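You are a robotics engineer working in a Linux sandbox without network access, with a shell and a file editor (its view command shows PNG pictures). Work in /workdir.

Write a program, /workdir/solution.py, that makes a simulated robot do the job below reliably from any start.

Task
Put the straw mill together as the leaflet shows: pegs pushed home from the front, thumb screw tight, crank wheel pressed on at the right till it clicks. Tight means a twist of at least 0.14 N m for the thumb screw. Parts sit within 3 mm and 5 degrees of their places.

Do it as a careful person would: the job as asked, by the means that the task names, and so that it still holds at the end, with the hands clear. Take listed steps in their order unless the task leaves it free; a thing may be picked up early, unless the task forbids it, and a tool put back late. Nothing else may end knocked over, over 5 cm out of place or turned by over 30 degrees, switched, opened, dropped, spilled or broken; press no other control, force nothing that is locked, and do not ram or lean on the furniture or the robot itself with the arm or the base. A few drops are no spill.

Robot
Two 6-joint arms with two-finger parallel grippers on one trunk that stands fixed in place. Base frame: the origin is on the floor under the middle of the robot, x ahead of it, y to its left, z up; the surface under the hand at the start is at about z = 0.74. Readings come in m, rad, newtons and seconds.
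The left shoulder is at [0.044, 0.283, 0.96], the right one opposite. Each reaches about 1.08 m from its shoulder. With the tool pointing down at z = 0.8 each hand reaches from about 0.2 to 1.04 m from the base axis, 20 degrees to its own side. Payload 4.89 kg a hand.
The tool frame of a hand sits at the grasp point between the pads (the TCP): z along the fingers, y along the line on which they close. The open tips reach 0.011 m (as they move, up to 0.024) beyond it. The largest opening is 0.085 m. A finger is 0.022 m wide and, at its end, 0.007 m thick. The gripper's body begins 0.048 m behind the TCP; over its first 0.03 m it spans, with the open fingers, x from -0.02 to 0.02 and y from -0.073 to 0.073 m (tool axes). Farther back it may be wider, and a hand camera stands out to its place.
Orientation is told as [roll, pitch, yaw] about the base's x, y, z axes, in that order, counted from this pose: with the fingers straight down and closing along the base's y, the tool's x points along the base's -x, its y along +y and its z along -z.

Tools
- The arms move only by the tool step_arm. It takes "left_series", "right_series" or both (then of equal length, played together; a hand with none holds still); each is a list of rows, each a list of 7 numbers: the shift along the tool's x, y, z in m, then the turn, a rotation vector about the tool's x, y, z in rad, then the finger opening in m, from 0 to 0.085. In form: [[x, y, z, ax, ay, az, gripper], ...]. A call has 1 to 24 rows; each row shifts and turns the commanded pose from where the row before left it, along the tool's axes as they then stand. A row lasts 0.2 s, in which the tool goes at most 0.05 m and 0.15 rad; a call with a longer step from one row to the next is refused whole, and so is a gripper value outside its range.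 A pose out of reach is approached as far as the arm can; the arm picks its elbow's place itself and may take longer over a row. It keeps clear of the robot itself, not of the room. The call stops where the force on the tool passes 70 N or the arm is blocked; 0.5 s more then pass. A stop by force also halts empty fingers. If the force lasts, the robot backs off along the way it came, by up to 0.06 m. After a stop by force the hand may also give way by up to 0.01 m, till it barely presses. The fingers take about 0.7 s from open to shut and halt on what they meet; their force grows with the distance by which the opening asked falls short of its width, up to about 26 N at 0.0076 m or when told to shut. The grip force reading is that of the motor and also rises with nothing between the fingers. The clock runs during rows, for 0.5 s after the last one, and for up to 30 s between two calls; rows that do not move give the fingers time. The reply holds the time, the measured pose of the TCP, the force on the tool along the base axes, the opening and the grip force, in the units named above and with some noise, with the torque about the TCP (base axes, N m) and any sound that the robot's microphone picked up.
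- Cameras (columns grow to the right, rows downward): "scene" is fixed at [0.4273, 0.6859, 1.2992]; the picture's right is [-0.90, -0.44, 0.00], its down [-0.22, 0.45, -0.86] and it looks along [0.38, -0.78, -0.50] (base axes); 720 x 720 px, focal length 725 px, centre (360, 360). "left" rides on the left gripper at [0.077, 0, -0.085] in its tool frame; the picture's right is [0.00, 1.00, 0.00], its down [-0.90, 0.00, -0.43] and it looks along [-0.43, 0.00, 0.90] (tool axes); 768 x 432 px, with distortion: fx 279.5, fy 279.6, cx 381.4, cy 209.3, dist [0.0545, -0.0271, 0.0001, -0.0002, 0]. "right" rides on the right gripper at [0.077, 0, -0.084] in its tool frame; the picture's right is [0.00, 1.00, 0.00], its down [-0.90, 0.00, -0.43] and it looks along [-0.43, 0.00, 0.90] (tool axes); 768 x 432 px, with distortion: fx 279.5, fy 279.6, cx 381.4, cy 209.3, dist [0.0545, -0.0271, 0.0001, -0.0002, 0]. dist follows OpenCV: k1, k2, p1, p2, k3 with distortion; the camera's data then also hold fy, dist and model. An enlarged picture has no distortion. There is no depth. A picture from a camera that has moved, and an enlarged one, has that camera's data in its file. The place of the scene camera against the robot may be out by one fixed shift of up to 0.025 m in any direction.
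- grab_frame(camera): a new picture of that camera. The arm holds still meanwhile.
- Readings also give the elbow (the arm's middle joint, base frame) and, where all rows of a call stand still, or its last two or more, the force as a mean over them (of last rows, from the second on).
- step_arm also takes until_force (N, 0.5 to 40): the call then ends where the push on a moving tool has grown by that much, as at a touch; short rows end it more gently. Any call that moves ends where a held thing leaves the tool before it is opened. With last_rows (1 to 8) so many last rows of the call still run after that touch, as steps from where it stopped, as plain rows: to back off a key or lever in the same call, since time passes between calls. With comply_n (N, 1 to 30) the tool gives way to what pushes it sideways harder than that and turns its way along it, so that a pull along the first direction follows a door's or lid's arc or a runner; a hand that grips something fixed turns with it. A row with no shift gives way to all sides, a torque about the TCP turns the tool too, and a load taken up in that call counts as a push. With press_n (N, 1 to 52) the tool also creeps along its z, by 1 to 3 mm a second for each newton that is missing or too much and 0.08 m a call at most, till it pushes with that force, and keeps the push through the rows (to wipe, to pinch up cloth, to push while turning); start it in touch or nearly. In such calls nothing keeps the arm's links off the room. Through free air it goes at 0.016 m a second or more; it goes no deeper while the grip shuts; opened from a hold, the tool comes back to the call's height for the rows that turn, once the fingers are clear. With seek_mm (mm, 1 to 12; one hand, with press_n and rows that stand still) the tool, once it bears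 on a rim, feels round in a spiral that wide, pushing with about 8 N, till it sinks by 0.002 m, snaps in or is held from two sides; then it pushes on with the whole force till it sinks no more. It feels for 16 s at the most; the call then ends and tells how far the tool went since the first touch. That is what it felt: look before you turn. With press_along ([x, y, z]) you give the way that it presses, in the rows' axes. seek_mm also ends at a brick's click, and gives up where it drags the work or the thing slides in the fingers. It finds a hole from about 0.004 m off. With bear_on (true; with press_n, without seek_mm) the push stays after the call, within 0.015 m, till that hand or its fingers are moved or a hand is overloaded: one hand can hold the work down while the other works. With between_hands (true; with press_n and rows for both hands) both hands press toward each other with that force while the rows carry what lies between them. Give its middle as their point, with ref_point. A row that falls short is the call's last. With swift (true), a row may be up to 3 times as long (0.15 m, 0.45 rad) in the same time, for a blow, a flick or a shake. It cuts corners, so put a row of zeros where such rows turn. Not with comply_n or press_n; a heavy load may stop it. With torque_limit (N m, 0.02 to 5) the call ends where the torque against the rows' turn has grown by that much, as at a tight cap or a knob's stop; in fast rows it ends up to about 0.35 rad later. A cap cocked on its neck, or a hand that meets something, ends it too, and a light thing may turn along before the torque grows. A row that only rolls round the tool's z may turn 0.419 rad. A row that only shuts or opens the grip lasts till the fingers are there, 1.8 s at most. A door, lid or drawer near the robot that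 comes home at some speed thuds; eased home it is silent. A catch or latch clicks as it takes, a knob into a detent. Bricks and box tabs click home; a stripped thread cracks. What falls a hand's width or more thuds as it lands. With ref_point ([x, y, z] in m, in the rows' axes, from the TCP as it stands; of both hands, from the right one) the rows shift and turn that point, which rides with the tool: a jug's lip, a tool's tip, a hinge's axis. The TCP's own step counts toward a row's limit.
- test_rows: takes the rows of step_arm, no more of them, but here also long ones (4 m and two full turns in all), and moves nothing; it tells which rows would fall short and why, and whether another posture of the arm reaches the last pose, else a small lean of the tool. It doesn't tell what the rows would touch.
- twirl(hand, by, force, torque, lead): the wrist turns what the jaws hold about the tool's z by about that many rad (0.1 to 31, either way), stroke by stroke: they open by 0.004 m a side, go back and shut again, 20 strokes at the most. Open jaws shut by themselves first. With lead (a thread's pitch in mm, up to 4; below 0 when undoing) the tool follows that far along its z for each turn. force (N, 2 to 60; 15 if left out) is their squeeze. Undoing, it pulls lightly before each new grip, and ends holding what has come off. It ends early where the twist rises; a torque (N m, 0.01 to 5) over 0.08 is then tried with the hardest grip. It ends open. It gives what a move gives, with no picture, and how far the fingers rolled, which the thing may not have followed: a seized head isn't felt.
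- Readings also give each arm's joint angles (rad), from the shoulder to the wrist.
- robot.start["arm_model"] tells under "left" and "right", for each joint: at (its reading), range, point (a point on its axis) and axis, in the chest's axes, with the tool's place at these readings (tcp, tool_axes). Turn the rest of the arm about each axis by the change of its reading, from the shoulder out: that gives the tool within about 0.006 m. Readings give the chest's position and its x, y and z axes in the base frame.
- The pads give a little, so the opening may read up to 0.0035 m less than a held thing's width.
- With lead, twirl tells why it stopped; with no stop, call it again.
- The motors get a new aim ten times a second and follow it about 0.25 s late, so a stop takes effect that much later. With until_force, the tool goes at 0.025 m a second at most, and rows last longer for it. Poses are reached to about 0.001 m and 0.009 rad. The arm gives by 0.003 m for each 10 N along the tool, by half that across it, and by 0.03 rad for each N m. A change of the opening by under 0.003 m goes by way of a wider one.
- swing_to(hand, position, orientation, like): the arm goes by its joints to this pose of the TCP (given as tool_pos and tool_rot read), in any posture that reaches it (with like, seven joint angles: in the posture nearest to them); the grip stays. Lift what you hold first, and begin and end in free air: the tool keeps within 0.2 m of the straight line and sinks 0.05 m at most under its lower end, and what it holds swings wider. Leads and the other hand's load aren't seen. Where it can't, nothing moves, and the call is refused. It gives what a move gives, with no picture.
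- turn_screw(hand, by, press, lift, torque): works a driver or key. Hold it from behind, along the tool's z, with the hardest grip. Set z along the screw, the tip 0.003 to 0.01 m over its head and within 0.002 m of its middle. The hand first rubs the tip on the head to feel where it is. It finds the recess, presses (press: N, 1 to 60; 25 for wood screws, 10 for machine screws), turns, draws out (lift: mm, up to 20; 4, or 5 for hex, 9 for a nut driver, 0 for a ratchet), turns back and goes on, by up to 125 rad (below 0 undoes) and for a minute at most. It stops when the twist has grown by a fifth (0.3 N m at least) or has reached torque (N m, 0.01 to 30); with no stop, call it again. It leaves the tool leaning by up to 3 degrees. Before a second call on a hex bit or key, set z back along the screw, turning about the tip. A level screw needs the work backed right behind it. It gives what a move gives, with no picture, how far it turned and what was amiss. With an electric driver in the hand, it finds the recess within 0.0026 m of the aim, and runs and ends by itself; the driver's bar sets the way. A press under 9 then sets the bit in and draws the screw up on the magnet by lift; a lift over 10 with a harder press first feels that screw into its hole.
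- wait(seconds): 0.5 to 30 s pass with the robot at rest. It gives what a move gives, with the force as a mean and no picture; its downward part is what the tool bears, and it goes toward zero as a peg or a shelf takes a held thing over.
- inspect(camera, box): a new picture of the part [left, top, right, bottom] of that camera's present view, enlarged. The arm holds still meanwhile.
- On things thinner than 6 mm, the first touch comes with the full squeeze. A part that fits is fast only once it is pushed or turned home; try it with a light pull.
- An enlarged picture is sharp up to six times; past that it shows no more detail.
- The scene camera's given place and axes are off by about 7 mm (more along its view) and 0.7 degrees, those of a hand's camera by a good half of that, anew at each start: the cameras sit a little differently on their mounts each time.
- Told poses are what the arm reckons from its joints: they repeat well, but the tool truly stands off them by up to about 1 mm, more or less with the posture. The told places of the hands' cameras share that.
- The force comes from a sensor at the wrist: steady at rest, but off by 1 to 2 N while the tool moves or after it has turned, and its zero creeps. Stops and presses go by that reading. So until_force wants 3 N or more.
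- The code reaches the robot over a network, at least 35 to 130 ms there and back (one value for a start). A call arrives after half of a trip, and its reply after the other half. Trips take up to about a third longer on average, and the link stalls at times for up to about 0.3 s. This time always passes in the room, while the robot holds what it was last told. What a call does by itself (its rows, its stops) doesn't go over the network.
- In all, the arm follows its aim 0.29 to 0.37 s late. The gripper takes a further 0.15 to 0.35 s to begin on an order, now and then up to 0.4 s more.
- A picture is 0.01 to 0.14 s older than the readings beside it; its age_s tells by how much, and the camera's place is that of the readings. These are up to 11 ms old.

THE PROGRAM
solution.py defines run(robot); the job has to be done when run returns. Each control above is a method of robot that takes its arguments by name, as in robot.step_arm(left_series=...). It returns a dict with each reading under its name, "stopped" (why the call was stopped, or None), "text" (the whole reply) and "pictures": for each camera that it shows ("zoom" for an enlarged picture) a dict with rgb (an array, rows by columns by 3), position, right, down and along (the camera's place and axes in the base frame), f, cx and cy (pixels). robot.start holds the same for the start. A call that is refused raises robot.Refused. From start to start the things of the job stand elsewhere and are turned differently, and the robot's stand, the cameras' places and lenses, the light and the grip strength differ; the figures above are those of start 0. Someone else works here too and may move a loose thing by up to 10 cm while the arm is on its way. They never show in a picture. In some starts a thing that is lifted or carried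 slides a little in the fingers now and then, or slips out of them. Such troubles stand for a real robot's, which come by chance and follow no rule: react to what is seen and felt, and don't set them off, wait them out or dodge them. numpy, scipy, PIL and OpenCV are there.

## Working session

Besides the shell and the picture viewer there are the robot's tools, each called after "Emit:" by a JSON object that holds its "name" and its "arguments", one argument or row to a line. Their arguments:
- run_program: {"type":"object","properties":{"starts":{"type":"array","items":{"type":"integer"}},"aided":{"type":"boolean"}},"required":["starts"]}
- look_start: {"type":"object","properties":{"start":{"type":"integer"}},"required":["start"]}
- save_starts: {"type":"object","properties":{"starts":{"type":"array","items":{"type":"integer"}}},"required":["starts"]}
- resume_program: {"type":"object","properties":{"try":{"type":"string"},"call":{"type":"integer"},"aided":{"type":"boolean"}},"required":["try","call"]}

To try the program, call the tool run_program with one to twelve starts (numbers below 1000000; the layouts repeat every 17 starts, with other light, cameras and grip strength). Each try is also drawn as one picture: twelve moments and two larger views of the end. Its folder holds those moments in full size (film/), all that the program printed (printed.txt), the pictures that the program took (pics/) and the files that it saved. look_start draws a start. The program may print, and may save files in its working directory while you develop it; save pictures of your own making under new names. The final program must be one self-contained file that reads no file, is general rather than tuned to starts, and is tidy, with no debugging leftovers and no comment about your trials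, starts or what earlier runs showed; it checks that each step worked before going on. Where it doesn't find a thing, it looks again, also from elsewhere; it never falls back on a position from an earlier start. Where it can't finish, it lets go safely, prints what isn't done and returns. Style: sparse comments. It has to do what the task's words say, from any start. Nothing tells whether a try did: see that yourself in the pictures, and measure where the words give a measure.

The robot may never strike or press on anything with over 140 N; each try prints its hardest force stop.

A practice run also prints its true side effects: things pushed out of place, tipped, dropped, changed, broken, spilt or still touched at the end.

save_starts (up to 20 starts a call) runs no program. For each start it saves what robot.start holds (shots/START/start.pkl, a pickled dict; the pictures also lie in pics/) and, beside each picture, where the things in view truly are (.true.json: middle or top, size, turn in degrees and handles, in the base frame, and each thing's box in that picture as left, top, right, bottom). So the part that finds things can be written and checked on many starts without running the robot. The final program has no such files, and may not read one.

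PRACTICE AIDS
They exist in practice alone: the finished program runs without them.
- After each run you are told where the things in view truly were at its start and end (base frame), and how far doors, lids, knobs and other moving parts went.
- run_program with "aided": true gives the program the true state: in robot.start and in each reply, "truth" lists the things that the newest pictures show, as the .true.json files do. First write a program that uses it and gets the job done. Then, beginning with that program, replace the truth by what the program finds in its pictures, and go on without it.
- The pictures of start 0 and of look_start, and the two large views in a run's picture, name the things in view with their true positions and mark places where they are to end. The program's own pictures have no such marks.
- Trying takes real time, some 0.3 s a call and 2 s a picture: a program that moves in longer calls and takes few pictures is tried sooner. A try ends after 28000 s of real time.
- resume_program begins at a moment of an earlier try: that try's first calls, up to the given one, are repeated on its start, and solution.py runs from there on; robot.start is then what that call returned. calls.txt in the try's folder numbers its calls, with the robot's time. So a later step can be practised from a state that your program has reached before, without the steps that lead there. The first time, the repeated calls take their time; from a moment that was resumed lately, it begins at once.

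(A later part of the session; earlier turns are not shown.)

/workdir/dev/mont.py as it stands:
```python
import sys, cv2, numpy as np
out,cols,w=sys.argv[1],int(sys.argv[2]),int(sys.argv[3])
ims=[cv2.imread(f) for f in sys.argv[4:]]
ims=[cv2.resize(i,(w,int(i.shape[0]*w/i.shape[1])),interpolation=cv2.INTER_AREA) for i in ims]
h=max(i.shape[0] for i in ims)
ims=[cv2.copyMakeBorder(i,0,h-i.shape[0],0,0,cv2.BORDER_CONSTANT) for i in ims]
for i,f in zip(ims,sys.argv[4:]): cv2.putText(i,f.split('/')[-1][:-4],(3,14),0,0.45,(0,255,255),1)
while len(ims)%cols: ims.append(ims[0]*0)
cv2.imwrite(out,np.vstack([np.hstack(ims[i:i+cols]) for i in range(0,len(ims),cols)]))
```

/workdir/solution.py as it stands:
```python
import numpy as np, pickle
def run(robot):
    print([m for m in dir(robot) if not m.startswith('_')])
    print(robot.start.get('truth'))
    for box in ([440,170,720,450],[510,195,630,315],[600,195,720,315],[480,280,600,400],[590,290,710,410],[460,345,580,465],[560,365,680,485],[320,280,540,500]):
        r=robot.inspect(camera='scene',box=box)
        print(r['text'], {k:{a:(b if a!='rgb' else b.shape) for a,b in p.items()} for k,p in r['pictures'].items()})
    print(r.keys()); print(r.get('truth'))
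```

View /workdir/views/a.png

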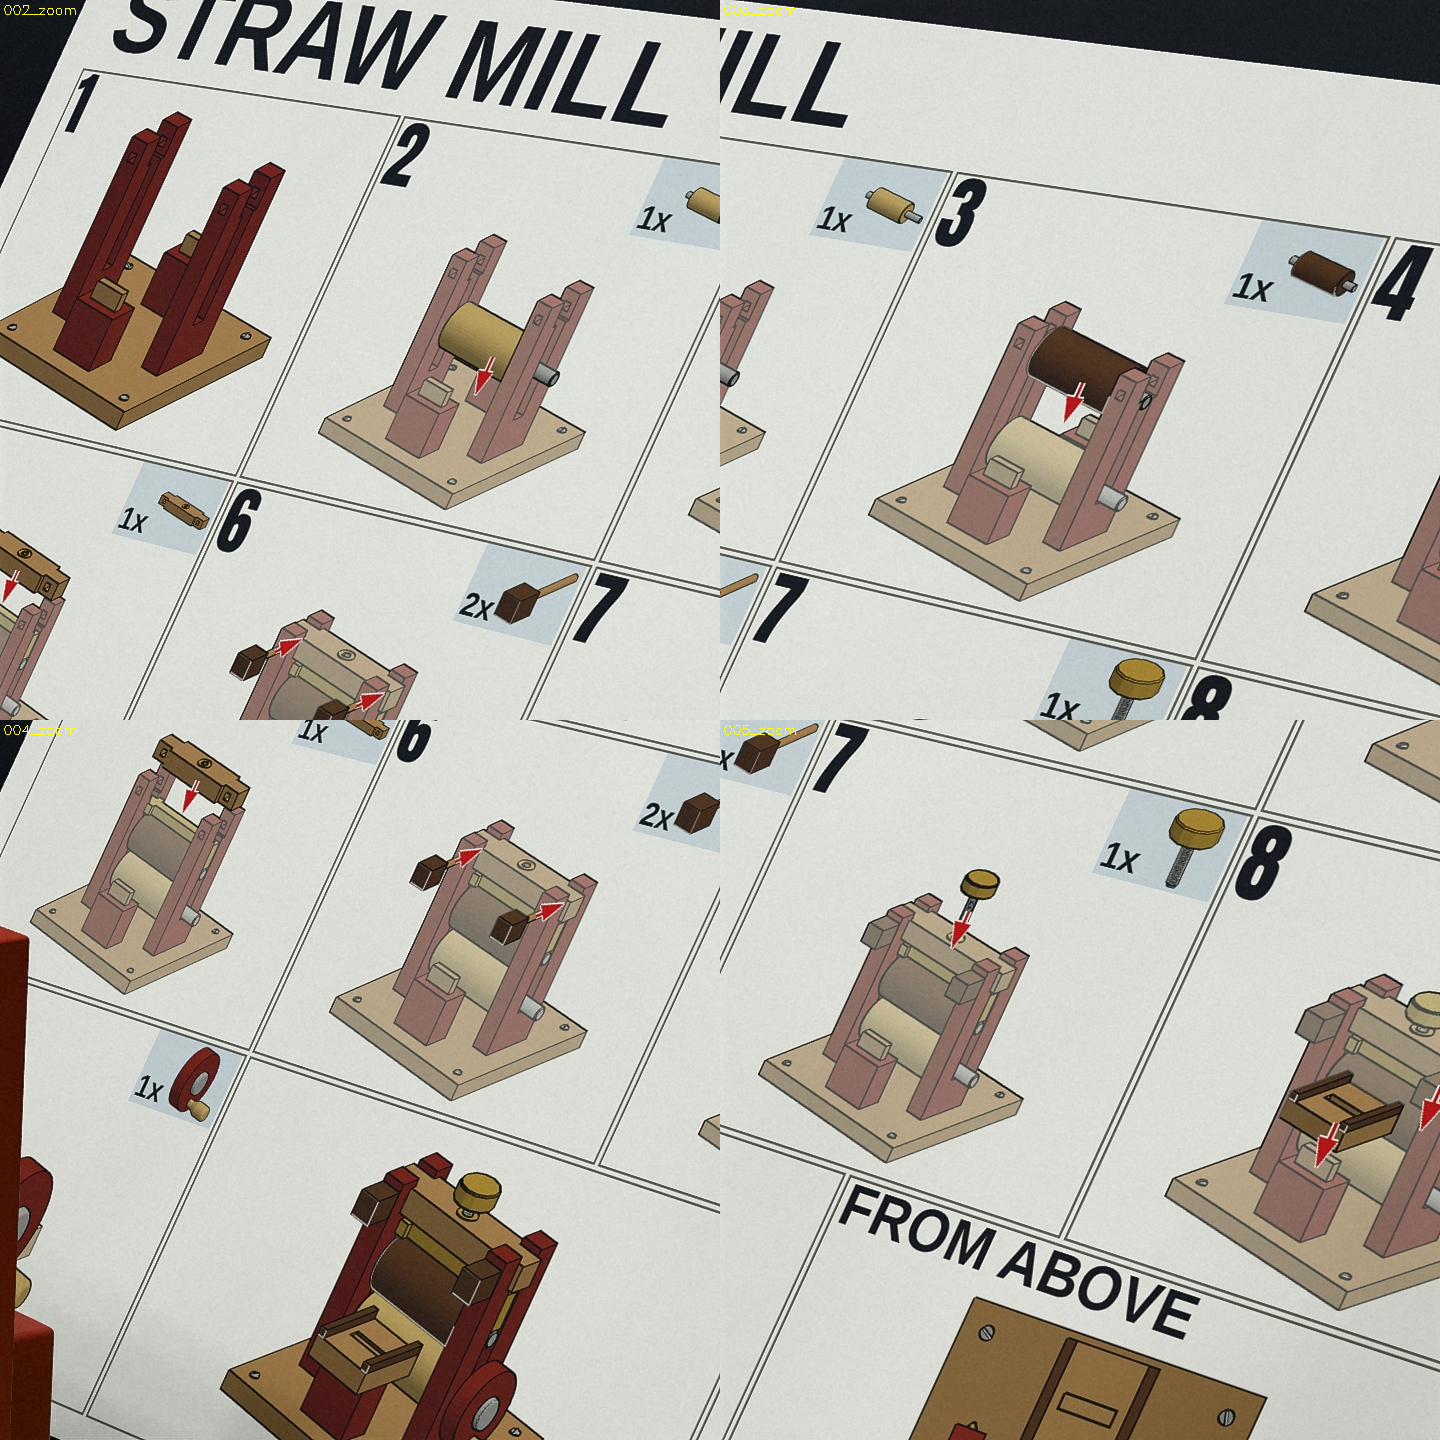

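View /workdir/views/b.png

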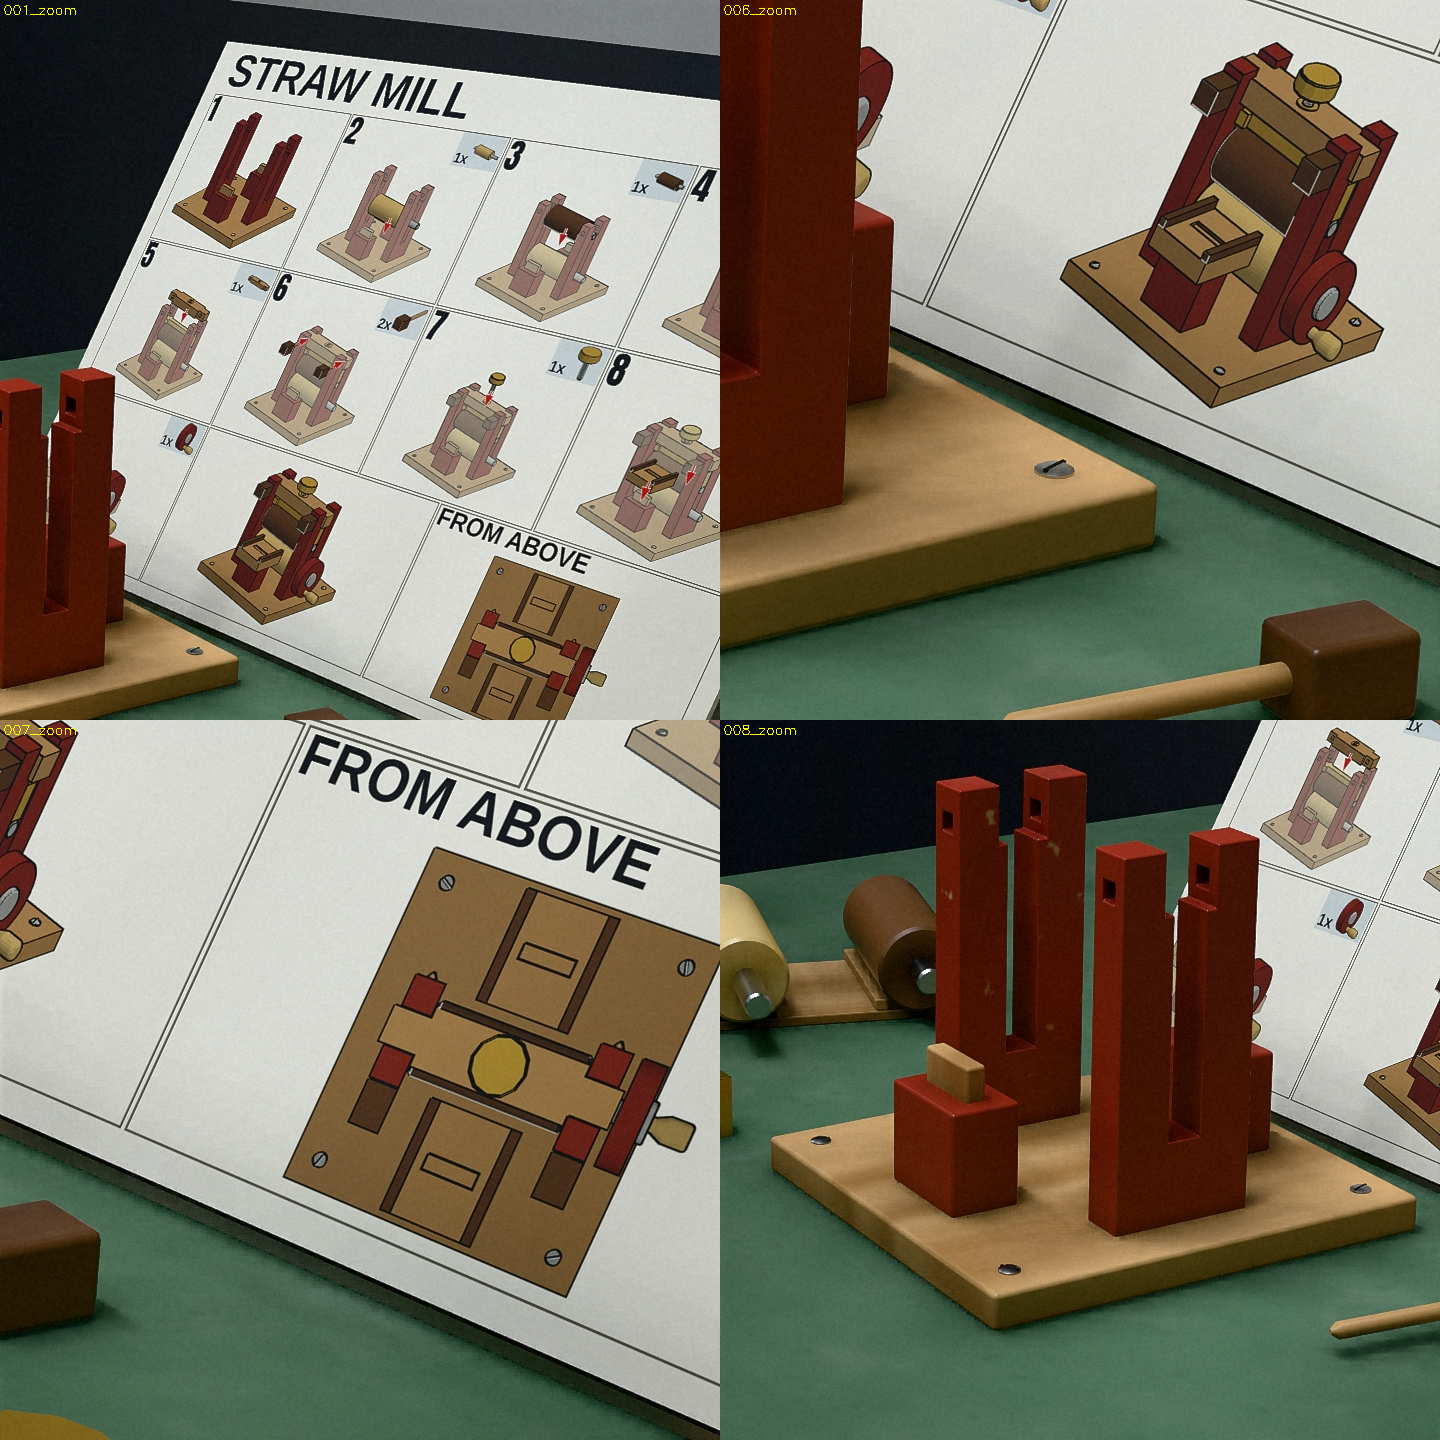

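```bash
cd /workdir; mkdir -p src; cat > src/p0.py <<'E'
import time
import numpy as np
import cv2
from scipy.spatial.transform import Rotation

X, Y, Z = np.eye(3)
DOWN = np.diag([-1.0, 1.0, -1.0])
def rot(v): return cv2.Rodrigues(np.asarray(v, float))[0]
def rotvec(R): return Rotation.from_matrix(R).as_rotvec()
def unit(v): return np.asarray(v, float) / np.linalg.norm(v)
def pose(p=(0, 0, 0), R=None):
    T = np.eye(4); T[:3, 3] = p
    if R is not None: T[:3, :3] = R
    return T
def inv(T): return pose(-T[:3, :3].T @ T[:3, 3], T[:3, :3].T)
def apply(T, P): return np.asarray(P) @ T[:3, :3].T + T[:3, 3]

class Arm:
    def __init__(s, robot, side):
        s.robot, s.side = robot, side
        s.m = 1.0 if side == 'right' else -1.0
        s.r = robot.start
        p = robot.start['pictures'][side]
        s.mount = inv(s.T) @ pose(p['position'], np.array([p['right'], p['down'], p['along']]).T)
        s.cmd = s.T
    @property
    def T(s):
        return pose(s.r[s.side + '_tool_pos'], Rotation.from_euler('xyz', s.r[s.side + '_tool_rot']).as_matrix() @ DOWN)
    @property
    def q(s): return np.delete(s.r[s.side + '_joint angles'], 2)
    def ik(s, T):
        M = np.diag([1, s.m, 1]); R = M @ T[:3, :3] @ M; p = M @ T[:3, 3] - [0.06, -0.42, 0.96]
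        z = R[:, 2]; W = p - 0.2421 * z
        q1 = np.arctan2(W[1], W[0]) - np.arcsin(0.134 / np.hypot(W[0], W[1]))
        r = np.array([np.cos(q1), np.sin(q1), 0]); n = np.cross(Z, r)
        a = unit(np.cross(z, n)); V = W - 0.1 * a
        u, v = V @ r, V[2]
        c = (u * u + v * v - .425 ** 2 - .392 ** 2) / (2 * .425 * .392)
        if abs(c) > 0.995: return None
        q3 = np.arccos(c); q2 = np.arctan2(u, v) - np.arctan2(.392 * np.sin(q3), .425 + .392 * c)
        phi = np.arctan2(-a[2], a @ r); q4 = q2 + q3 - phi
        q5 = np.arccos(z @ n)
        q6 = np.arctan2(R[:, 1] @ a, -R[:, 0] @ a)
        return np.array([q1, q2, q3, q4, q5, q6])
    def fk(s, q):
        r = np.array([np.cos(q[0]), np.sin(q[0]), 0]); n = np.cross(Z, r)
        phi = q[1] + q[2] - q[3]; a = r * np.cos(phi) - Z * np.sin(phi)
        z = n * np.cos(q[4]) + np.cross(n, a) * np.sin(q[4])
        b = np.cross(a, z)
        x = -a * np.cos(q[5]) + b * np.sin(q[5])
        p = [0.06, -0.42, 0.96] + .425 * (r * np.sin(q[1]) + Z * np.cos(q[1])) + .392 * (r * np.sin(q[1] + q[2]) + Z * np.cos(q[1] + q[2])) + .134 * n + .1 * a + .2421 * z
        M = np.diag([1, s.m, 1])
        return pose(M @ p, M @ np.array([x, np.cross(z, x), z]).T @ M)
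    def play(s, Ts, grip, **kw):
        rows = []
        for T in Ts:
            D = inv(s.cmd) @ T; s.cmd = T
            rows.append([*map(float, D[:3, 3]), *map(float, rotvec(D[:3, :3])), grip])
        for i in range(0, len(rows), 24):
            s.r = s.robot.step_arm(**{s.side + '_series': rows[i:i + 24]}, **kw)
            if s.r['stopped']:
                print('STOP', s.r['stopped']); s.cmd = s.T; break
        return s.r
    def jmove(s, T, grip=0.085):
        q0, q1 = s.ik(s.cmd), s.ik(T)
        if q1 is None or abs(q1[5]) > 3: print('unreachable'); return False
        n = int(max(np.abs(q1 - q0).sum() / 0.14, np.linalg.norm(T[:3, 3] - s.cmd[:3, 3]) / 0.025)) + 1
        s.play([s.fk(q0 + (q1 - q0) * k / n) for k in range(1, n + 1)], grip)
        return True
    def line(s, T, grip=0.085, step=0.02, **kw):
        A = s.cmd; w = rotvec(A[:3, :3].T @ T[:3, :3]); d = T[:3, 3] - A[:3, 3]
        n = int(max(np.linalg.norm(d) / step, np.linalg.norm(w) / 0.12)) + 1
        return s.play([pose(A[:3, 3] + d * k / n, A[:3, :3] @ rot(w * k / n)) for k in range(1, n + 1)], grip, **kw)
    def view_pose(s, target, dist, az, tilt, roll=0.0, up=0.3):
        R = rot(Z * az) @ rot(-Y * tilt) @ rot(Z * roll) @ np.array([Y, X, -Z]).T @ rot(-X * up)
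        d = rot(Z * az) @ rot(-Y * tilt) @ -Z
        return pose(np.asarray(target) - d * dist, R) @ inv(s.mount)
    def zoom(s, target, radius):
        c = apply(inv(s.T @ s.mount), target)
        u, v, h = 381.4 + 279.5 * c[0] / c[2], 209.3 + 279.5 * c[1] / c[2], 279.5 * radius / c[2]
        box = [max(0, u - h), max(0, v - h), min(768, u + h), min(432, v + h)]
        return s.robot.inspect(camera=s.side, box=[int(b) for b in box])
E
cat > dev/t.py <<'E'
import sys,pickle; sys.path.insert(0,'src')
from p0 import *
class R: pass
for st in (0,9,6):
  r=R(); r.start=pickle.load(open(f'shots/{st}/start.pkl','rb'))
  for side in ('left','right'):
    a=Arm(r,side); print(a.q,a.ik(a.T).round(3),(a.fk(a.q)-a.T).round(4)[:3,3], np.abs(a.fk(a.q)-a.T).max())
    m=r.start['arm_model'][side]
    q=a.q+np.random.randn(6)*.3; dq=np.insert(q,2,0)-m['at']; T=np.eye(4)
    for d,p,ax in zip(dq,m['point'],m['axis']):
        T=T@pose(p)@pose(R=rot(np.array(ax)*d))@pose(-np.array(p))
    T=pose([0,0,.96])@T@pose(m['tcp'],np.array(m['tool_axes']).T)
    print(np.abs(T-a.fk(q)).max(), np.abs(a.ik(a.fk(q))-q).max())
r.start=pickle.load(open(f'shots/0/start.pkl','rb')); a=Arm(r,'right')
print(a.view_pose([.85,-.05,.8],.3,0,0).round(3))
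E
python3 dev/t.py
```

```text
[0.117 0.234 1.511 1.747 1.571 0.117] [0.117 0.235 1.512 1.747 1.571 0.117] [0.0002 0.0001 0.0012] 0.002010100677610296
0.0001382948888530855 2.220446049250313e-16
[0.007 0.15  1.433 1.583 1.571 0.009] [0.007 0.149 1.433 1.582 1.571 0.007] [ 0.0003  0.0001 -0.0004] 0.0019999988118495787
0.00014778107022070386 2.220446049250313e-16
[-0.342  0.134  1.557  1.693  1.571 -0.344] [-0.342  0.135  1.556  1.691  1.571 -0.342] [-0.0001 -0.0002  0.0003] 0.0020005774502497298
7.321820167294213e-05 2.220446049250313e-16
[0.421 0.283 1.44  1.723 1.571 0.422] [0.421 0.282 1.44  1.723 1.569 0.421] [ 0.0001 -0.0002 -0.0004] 0.002185887273549045
0.00015025760412079592 4.440892098500626e-16
[-0.726 -0.34   1.915  1.574  1.571 -0.724] [-0.726 -0.341  1.915  1.573  1.57  -0.726] [ 0.0001  0.0003 -0.0003] 0.0020001219210591934
7.474617181080223e-05 2.220446049250313e-16
[-0.22  -0.038  1.733  1.696  1.571 -0.218] [-0.22  -0.038  1.732  1.695  1.571 -0.22 ] [ 0.0001 -0.0002 -0.0001] 0.0020002938394506884
0.0001826036550801602 2.220446049250313e-16
[[-9.890e-01 -1.000e-03 -1.450e-01  9.140e-01]
 [-2.000e-03  1.000e+00  2.000e-03 -5.100e-02]
 [ 1.450e-01  2.000e-03 -9.890e-01  1.005e+00]
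 [ 0.000e+00  0.000e+00  0.000e+00  1.000e+00]]
```

```bash
cd /workdir; cat > src/probe1.py <<'E'

import pickle
def run(robot):
    L, Rr = Arm(robot, 'left'), Arm(robot, 'right')
    log = []
    def shot(a, tag, target, dist, az, tilt, rad, roll=0.0):
        T = a.view_pose(target, dist, az, tilt, roll)
        if T[2, 3] < 0.92: print('low', tag, T[2,3]); return
        if not a.jmove(T): return
        r = a.zoom(target, rad)
        print(tag, (inv(a.cmd) @ a.T)[:3, 3].round(4), rotvec((inv(a.cmd) @ a.T)[:3, :3]).round(4), r['pictures']['zoom']['rgb'].shape, r['text'])
        log.append((tag, a.side, a.cmd, {k: v for k, v in a.r.items() if k != 'pictures'}, r))
    M = [0.85, -0.05, 0.81]
    L.jmove(pose([0.5, 0.45, 1.1], DOWN)); print(L.r['text'], L.r['pictures'].keys())
    shot(Rr, 'mill', M, 0.33, 0, 0, 0.12)
    r = robot.grab_frame(camera='right'); print(r['text']); log.append(('full', 'right', Rr.cmd, None, r))
    r = robot.inspect(camera='right', box=[0, 0, 768, 432]); print(r['text']); log.append(('fullz', 'right', Rr.cmd, None, r))
    shot(Rr, 'mill', M, 0.33, 0, 0.8, 0.12)
    shot(Rr, 'mill', M, 0.36, 0, 1.1, 0.12)
    shot(Rr, 'mill', M, 0.33, 0.8, 0.7, 0.12)
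    shot(Rr, 'mill', M, 0.36, 1.57, 0.9, 0.12)
    shot(Rr, 'mill', M, 0.33, 1.57, 0.2, 0.12)
    shot(Rr, 'mill', M, 0.33, 0, 0.2, 0.12, 2.6)
    shot(Rr, 'mill', M, 0.33, 0, 0.3, 0.12, -1.3)
    for tag, P, rad in (('bridge', [0.97, -0.178, 0.749], 0.08), ('peg', [0.748, -0.169, 0.749], 0.055), ('wheel', [0.745, -0.356, 0.76], 0.05), ('screw', [0.84, -0.33, 0.762], 0.06)):
        shot(Rr, tag, P, 0.32, 0, 0.15 if tag == 'bridge' else 0, rad)
        shot(Rr, tag, P, 0.36, 0, 0.9, rad)
        shot(Rr, tag, P, 0.36, 1.3, 0.8, rad)
    Rr.jmove(pose([0.5, -0.4, 1.1], DOWN))
    shot(L, 'leaf', [1.14, 0.15, 0.87], 0.45, 0, 0.9, 0.13)
    log.append(('leaf', 'left', L.cmd, None, L.zoom([1.14, -0.06, 0.9], 0.13)))
    log.append(('leaf', 'left', L.cmd, None, L.zoom([1.08, 0.18, 0.79], 0.07)))
    shot(L, 'mill', M, 0.33, -0.7, 0.7, 0.12)
    shot(L, 'mill', M, 0.36, -1.5, 0.8, 0.12)
    shot(L, 'mill', M, 0.33, -0.7, 0.4, 0.12, 1.5)
    for tag, P, rad in (('rollers', [0.95, 0.17, 0.765], 0.1), ('saddle', [0.795, 0.348, 0.753], 0.075), ('guide', [0.708, 0.216, 0.75], 0.055)):
        shot(L, tag, P, 0.32, 0, 0.15 if tag == 'rollers' else 0, rad)
        shot(L, tag, P, 0.36, 0, 0.9, rad)
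        shot(L, tag, P, 0.38, -1.4, 0.95, rad)
    pickle.dump(log, open('probe1.pkl', 'wb'))
E
cat src/p0.py src/probe1.py > solution.py
```

```text
(no output)
```

Emit:
{"name": "run_program", "arguments": {
  "starts": [0]
}}

```text
start 0: the program ran to its end; ended at 212 s after 81 calls; force stops 0; side effects: none; picture: runs/005_start0/film.png
truly, at the start (base frame, m): long pale roller middle [0.915, 0.178, 0.765], turned 81.0 degrees; short dark roller middle [0.995, 0.167, 0.765], turned 71.0 degrees; brass saddle middle [0.795, 0.348, 0.753], turned 6.0 degrees; beech bridge middle [0.97, -0.178, 0.749], turned -105.0 degrees; locking peg middle [0.748, -0.169, 0.749], turned -120.0 degrees; straw guide middle [0.673, 0.018, 0.75], turned 63.0 degrees; locking peg middle [0.748, -0.262, 0.749], turned -79.0 degrees; straw guide middle [0.708, 0.216, 0.75], turned 54.0 degrees; thumb screw middle [0.854, -0.309, 0.762], turned 88.0 degrees; crank wheel middle [0.745, -0.356, 0.76], turned 71.0 degrees; screw block middle [0.82, -0.35, 0.752], turned -90.0 degrees
truly, at the end (base frame, m): long pale roller middle [0.915, 0.178, 0.765], turned 81.0 degrees; short dark roller middle [0.995, 0.167, 0.765], turned 71.0 degrees; brass saddle middle [0.795, 0.348, 0.753], turned 6.0 degrees; beech bridge middle [0.97, -0.178, 0.749], turned -105.0 degrees; locking peg middle [0.748, -0.169, 0.749], turned -120.0 degrees; straw guide middle [0.673, 0.018, 0.75], turned 63.0 degrees; locking peg middle [0.748, -0.262, 0.749], turned -79.0 degrees; straw guide middle [0.708, 0.216, 0.75], turned 54.0 degrees; thumb screw middle [0.854, -0.309, 0.762], turned 88.0 degrees; crank wheel middle [0.745, -0.356, 0.76], turned 71.0 degrees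; roller rest middle [0.956, 0.177, 0.745], turned -105.0 degrees
 of its own
bridge [-0.0004 -0.0012  0.0003] [ 0.0008 -0.0003 -0.0024] (435, 768, 3) 3.40 times; it has an f, cx and cy of its own
peg [-0.0008 -0.0001 -0.0001] [ 0.0018 -0.0033  0.0015] (435, 768, 3) 4.37 times; it has an f, cx and cy of its own
peg [-0.0012 -0.0004  0.0012] [0.0018 0.0027 0.0015] (435, 768, 3) 4.91 times; it has an f, cx and cy of its own
peg [-0.0006 -0.0011 -0.0004] [ 0.0024  0.0037 -0.0016] (435, 768, 3) 4.96 times; it has an f, cx and cy of its own
wheel [-0.001   0.0004 -0.0005] [-0.0009 -0.0023 -0.0005] (435, 768, 3) 4.80 times; it has an f, cx and cy of its own
wheel [-0.001   0.0002  0.0007] [-0.0012 -0.0013  0.0015] (435, 768, 3) 5.45 times; it has an f, cx and cy of its own
wheel [-0.0007 -0.0013  0.0004] [ 0.0008 -0.0013 -0.0024] (435, 768, 3) 5.45 times; it has an f, cx and cy of its own
unreachable
screw [-0.0013  0.0006  0.0005] [ 0.0012 -0.0043  0.0029] (435, 768, 3) 4.50 times; it has an f, cx and cy of its own
screw [-0.0011 -0.0006  0.0006] [-0.0004  0.0027  0.004 ] (435, 768, 3) 4.50 times; it has an f, cx and cy of its own
leaf [ 0.0001  0.0005 -0.0007] [-0.0021  0.0013 -0.0001] (435, 768, 3) 2.62 times; it has an f, cx and cy of its own
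mill [ 0.0002  0.0001 -0.0005] [-0.0008  0.0003 -0.0003] (435, 768, 3) 2.08 times; it has an f, cx and cy of its own
mill [-0.0002 -0.     -0.001 ] [-0.0019 -0.0006  0.0038] (435, 768, 3) 2.28 times; it has an f, cx and cy of its own
mill [ 0.      0.0003 -0.0003] [0.0017 0.0002 0.0037] (435, 768, 3) 2.08 times; it has an f, cx and cy of its own
unreachable
rollers [-0.0006  0.0005 -0.    ] [-0.0031 -0.0007 -0.0001] (435, 768, 3) 2.71 times; it has an f, cx and cy of its own
rollers [ 0.0001  0.0006 -0.0003] [-0.0037 -0.0006  0.0014] (435, 768, 3) 2.87 times; it has an f, cx and cy of its own
saddle [-0.0004  0.0004 -0.0005] [ 0.0016  0.0003 -0.0006] (435, 768, 3) 3.23 times; it has an f, cx and cy of its own
saddle [-0.0004  0.0009  0.0003] [ 0.0009  0.0013 -0.0022] (435, 768, 3) 3.62 times; it has an f, cx and cy of its own
saddle [ 0.0004  0.0006 -0.0004] [ 0.0033 -0.0026  0.0014] (435, 768, 3) 3.81 times; it has an f, cx and cy of its own
guide [-0.0004 -0.     -0.0007] [0.001  0.0003 0.0034] (435, 768, 3) 4.42 times; it has an f, cx and cy of its own
guide [-0.0009  0.0007 -0.0007] [0.0067 0.0033 0.0029] (435, 768, 3) 4.96 times; it has an f, cx and cy of its own
guide [ 0.0004  0.001  -0.0011] [ 0.0033 -0.0016  0.0014] (435, 768, 3) 5.26 times; it has an f, cx and cy of its own
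```

```bash
cd /workdir; d=$(ls -d runs/* | tail -1); ls $d $d/pics | grep -v json | tr '\n' ' '; cat $d/printed.txt | cut -c1-200
```

```text
runs/005_start0: calls.txt film film.png pics printed.txt probe1.pkl solution.py  runs/005_start0/pics: 000_left.png 000_right.png 000_scene.png 002_right.png 003_zoom.png 006_zoom.png 008_zoom.png 012_zoom.png 016_zoom.png 019_zoom.png 023_zoom.png 026_zoom.png 030_zoom.png 033_zoom.png 037_zoom.png 041_zoom.png 045_zoom.png 049_zoom.png 053_zoom.png 057_zoom.png 061_zoom.png 068_zoom.png 069_zoom.png 070_zoom.png 072_zoom.png 075_zoom.png 077_zoom.png 080_zoom.png 084_zoom.png 086_zoom.png 090_zoom.png 094_zoom.png 097_zoom.png 101_zoom.png 105_zoom.png clock: 3.4
left_tool_pos: [0.5, 0.4504, 1.1005]
left_tool_rot: [-0.002, -0.001, -0.002]
left_ft_force: [-0.2, 0.5, -0.1]
left_moment: [-0.04, -0.04, 0.0]
left_width: 0.0852
left_gripper_force: 0.2
left_joint angles: [-0.379, -0.166, 0.0, 1.831, 1.665, 1.569, -0.38]
left_elbow: [-0.0033, 0.3872, 1.3792]
right_tool_pos: [0.6142, -0.2821, 1.1337]
right_tool_rot: [0.0, 0.0, 0.0]
right_ft_force: [-0.5, 0.0, 0.0]
right_moment: [0.01, -0.07, 0.0]
right_width: 0.0852
right_gripper_force: 0.2
right_joint angles: [0.007, 0.148, 0.0, 1.433, 1.583, 1.571, 0.009]
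right_elbow: [0.1229, -0.413, 1.3801]
left joints allow a turn about the tool's z of: [2.618, -3.316]
chest position: [0.0001, 0.0001, 0.96]
chest axes: [[1.0, 0.0001, 0.0], [-0.0001, 1.0, 0.0], [0.0, 0.0, 1.0]] dict_keys([])
unreachable
taken
0.92 times; it has an f, cx and cy of its own
mill [ 0.0003  0.0001 -0.0001] [-0.0002 -0.0003  0.0015] (435, 768, 3) 2.08 times; it has an f, cx and cy of its own
mill [-0.0006  0.0002  0.0003] [-0.0015 -0.0013 -0.0008] (435, 768, 3) 2.27 times; it has an f, cx and cy of its own
mill [-0.0002 -0.0003 -0.0001] [0.0029 0.0017 0.0032] (435, 768, 3) 2.08 times; it has an f, cx and cy of its own
mill [-0.0002 -0.0003  0.0003] [ 0.0004 -0.0023  0.0001] (435, 768, 3) 2.27 times; it has an f, cx and cy of its own
unreachable
mill [ 0.0001 -0.0004 -0.0002] [-0.0015  0.0049  0.0051] (435, 768, 3) 2.08 times; it has an f, cx and cy of its own
mill [0.0001 0.0009 0.0007] [-0.0037 -0.0021 -0.0023] (435, 768, 3) 2.07 times; it has an f, cx and cy of its own
unreachable
bridge [-0.0011  0.0002  0.0002] [0.0004 0.0037 0.    ] (435, 768, 3) 3.40 times; it has an f, cx and cy of its own
bridge [-0.0004 -0.0012  0.0003] [ 0.0008 -0.0003 -0.0024] (435, 768, 3) 3.40 times; it has an f, cx and cy of its own
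peg [-0.0008 -0.0001 -0.0001] [ 0.0018 -0.0033  0.0015] (435, 768, 3) 4.37 times; it has an f, cx and cy of its own
peg [-0.0012 -0.0004  0.0012] [0.0018 0.0027 0.0015] (435, 768, 3) 4.91 times; it has an f, cx and cy of its own
peg [-0.0006 -0.0011 -0.0004] [ 0.0024  0.0037 -0.0016] (435, 768, 3) 4.96 times; it has an f, cx and cy of its own
wheel [-0.001   0.0004 -0.0005] [-0.0009 -0.0023 -0.0005] (435, 768, 3) 4.80 times; it has an f, cx and cy of its own
wheel [-0.001   0.0002  0.0007] [-0.0012 -0.0013  0.0015] (435, 768, 3) 5.45 times; it has an f, cx and cy of its own
wheel [-0.0007 -0.0013  0.0004] [ 0.0008 -0.0013 -0.0024] (435, 768, 3) 5.45 times; it has an f, cx and cy of its own
unreachable
screw [-0.0013  0.0006  0.0005] [ 0.0012 -0.0043  0.0029] (435, 768, 3) 4.50 times; it has an f, cx and cy of its own
screw [-0.0011 -0.0006  0.0006] [-0.0004  0.0027  0.004 ] (435, 768, 3) 4.50 times; it has an f, cx and cy of its own
leaf [ 0.0001  0.0005 -0.0007] [-0.0021  0.0013 -0.0001] (435, 768, 3) 2.62 times; it has an f, cx and cy of its own
mill [ 0.0002  0.0001 -0.0005] [-0.0008  0.0003 -0.0003] (435, 768, 3) 2.08 times; it has an f, cx and cy of its own
mill [-0.0002 -0.     -0.001 ] [-0.0019 -0.0006  0.0038] (435, 768, 3) 2.28 times; it has an f, cx and cy of its own
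mill [ 0.      0.0003 -0.0003] [0.0017 0.0002 0.0037] (435, 768, 3) 2.08 times; it has an f, cx and cy of its own
unreachable
rollers [-0.0006  0.0005 -0.    ] [-0.0031 -0.0007 -0.0001] (435, 768, 3) 2.71 times; it has an f, cx and cy of its own
rollers [ 0.0001  0.0006 -0.0003] [-0.0037 -0.0006  0.0014] (435, 768, 3) 2.87 times; it has an f, cx and cy of its own
saddle [-0.0004  0.0004 -0.0005] [ 0.0016  0.0003 -0.0006] (435, 768, 3) 3.23 times; it has an f, cx and cy of its own
saddle [-0.0004  0.0009  0.0003] [ 0.0009  0.0013 -0.0022] (435, 768, 3) 3.62 times; it has an f, cx and cy of its own
saddle [ 0.0004  0.0006 -0.0004] [ 0.0033 -0.0026  0.0014] (435, 768, 3) 3.81 times; it has an f, cx and cy of its own
guide [-0.0004 -0.     -0.0007] [0.001  0.0003 0.0034] (435, 768, 3) 4.42 times; it has an f, cx and cy of its own
guide [-0.0009  0.0007 -0.0007] [0.0067 0.0033 0.0029] (435, 768, 3) 4.96 times; it has an f, cx and cy of its own
guide [ 0.0004  0.001  -0.0011] [ 0.0033 -0.0016  0.0014] (435, 768, 3) 5.26 times; it has an f, cx and cy of its own
```

```bash
cd /workdir; P=runs/005_start0/pics; python3 dev/mont.py views/a.png 2 768 $P/002_right.png $P/003_zoom.png $P/006_zoom.png $P/008_zoom.png $P/012_zoom.png $P/016_zoom.png $P/019_zoom.png $P/023_zoom.png;  python3 dev/mont.py views/b.png 2 768 $P/0{26,30,33,37,41,45,49,53,57,61}_zoom.png; python3 dev/mont.py views/c.png 2 768 $P/0{68,69,70,80,84,86,90,94,97}_zoom.png $P/101_zoom.png; cat $P/003_zoom.json $P/006_zoom.json
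```

```text
{"position": [0.5375, -0.2812, 1.2187], "right": [0.0015, 1.0, -0.0018], "down": [0.9025, -0.0005, 0.4307], "along": [0.4307, -0.0021, -0.9025], "f": 258.3, "cx": 376.1, "cy": 207.9, "age_s": 0.091}{"position": [0.6135, -0.0503, 1.0395], "right": [-0.0003, 1.0, 0.0004], "down": [0.4543, -0.0002, 0.8909], "along": [0.8909, 0.0004, -0.4542], "f": 581.2, "cx": 385.7, "cy": 394.3, "age_s": 0.073}
```

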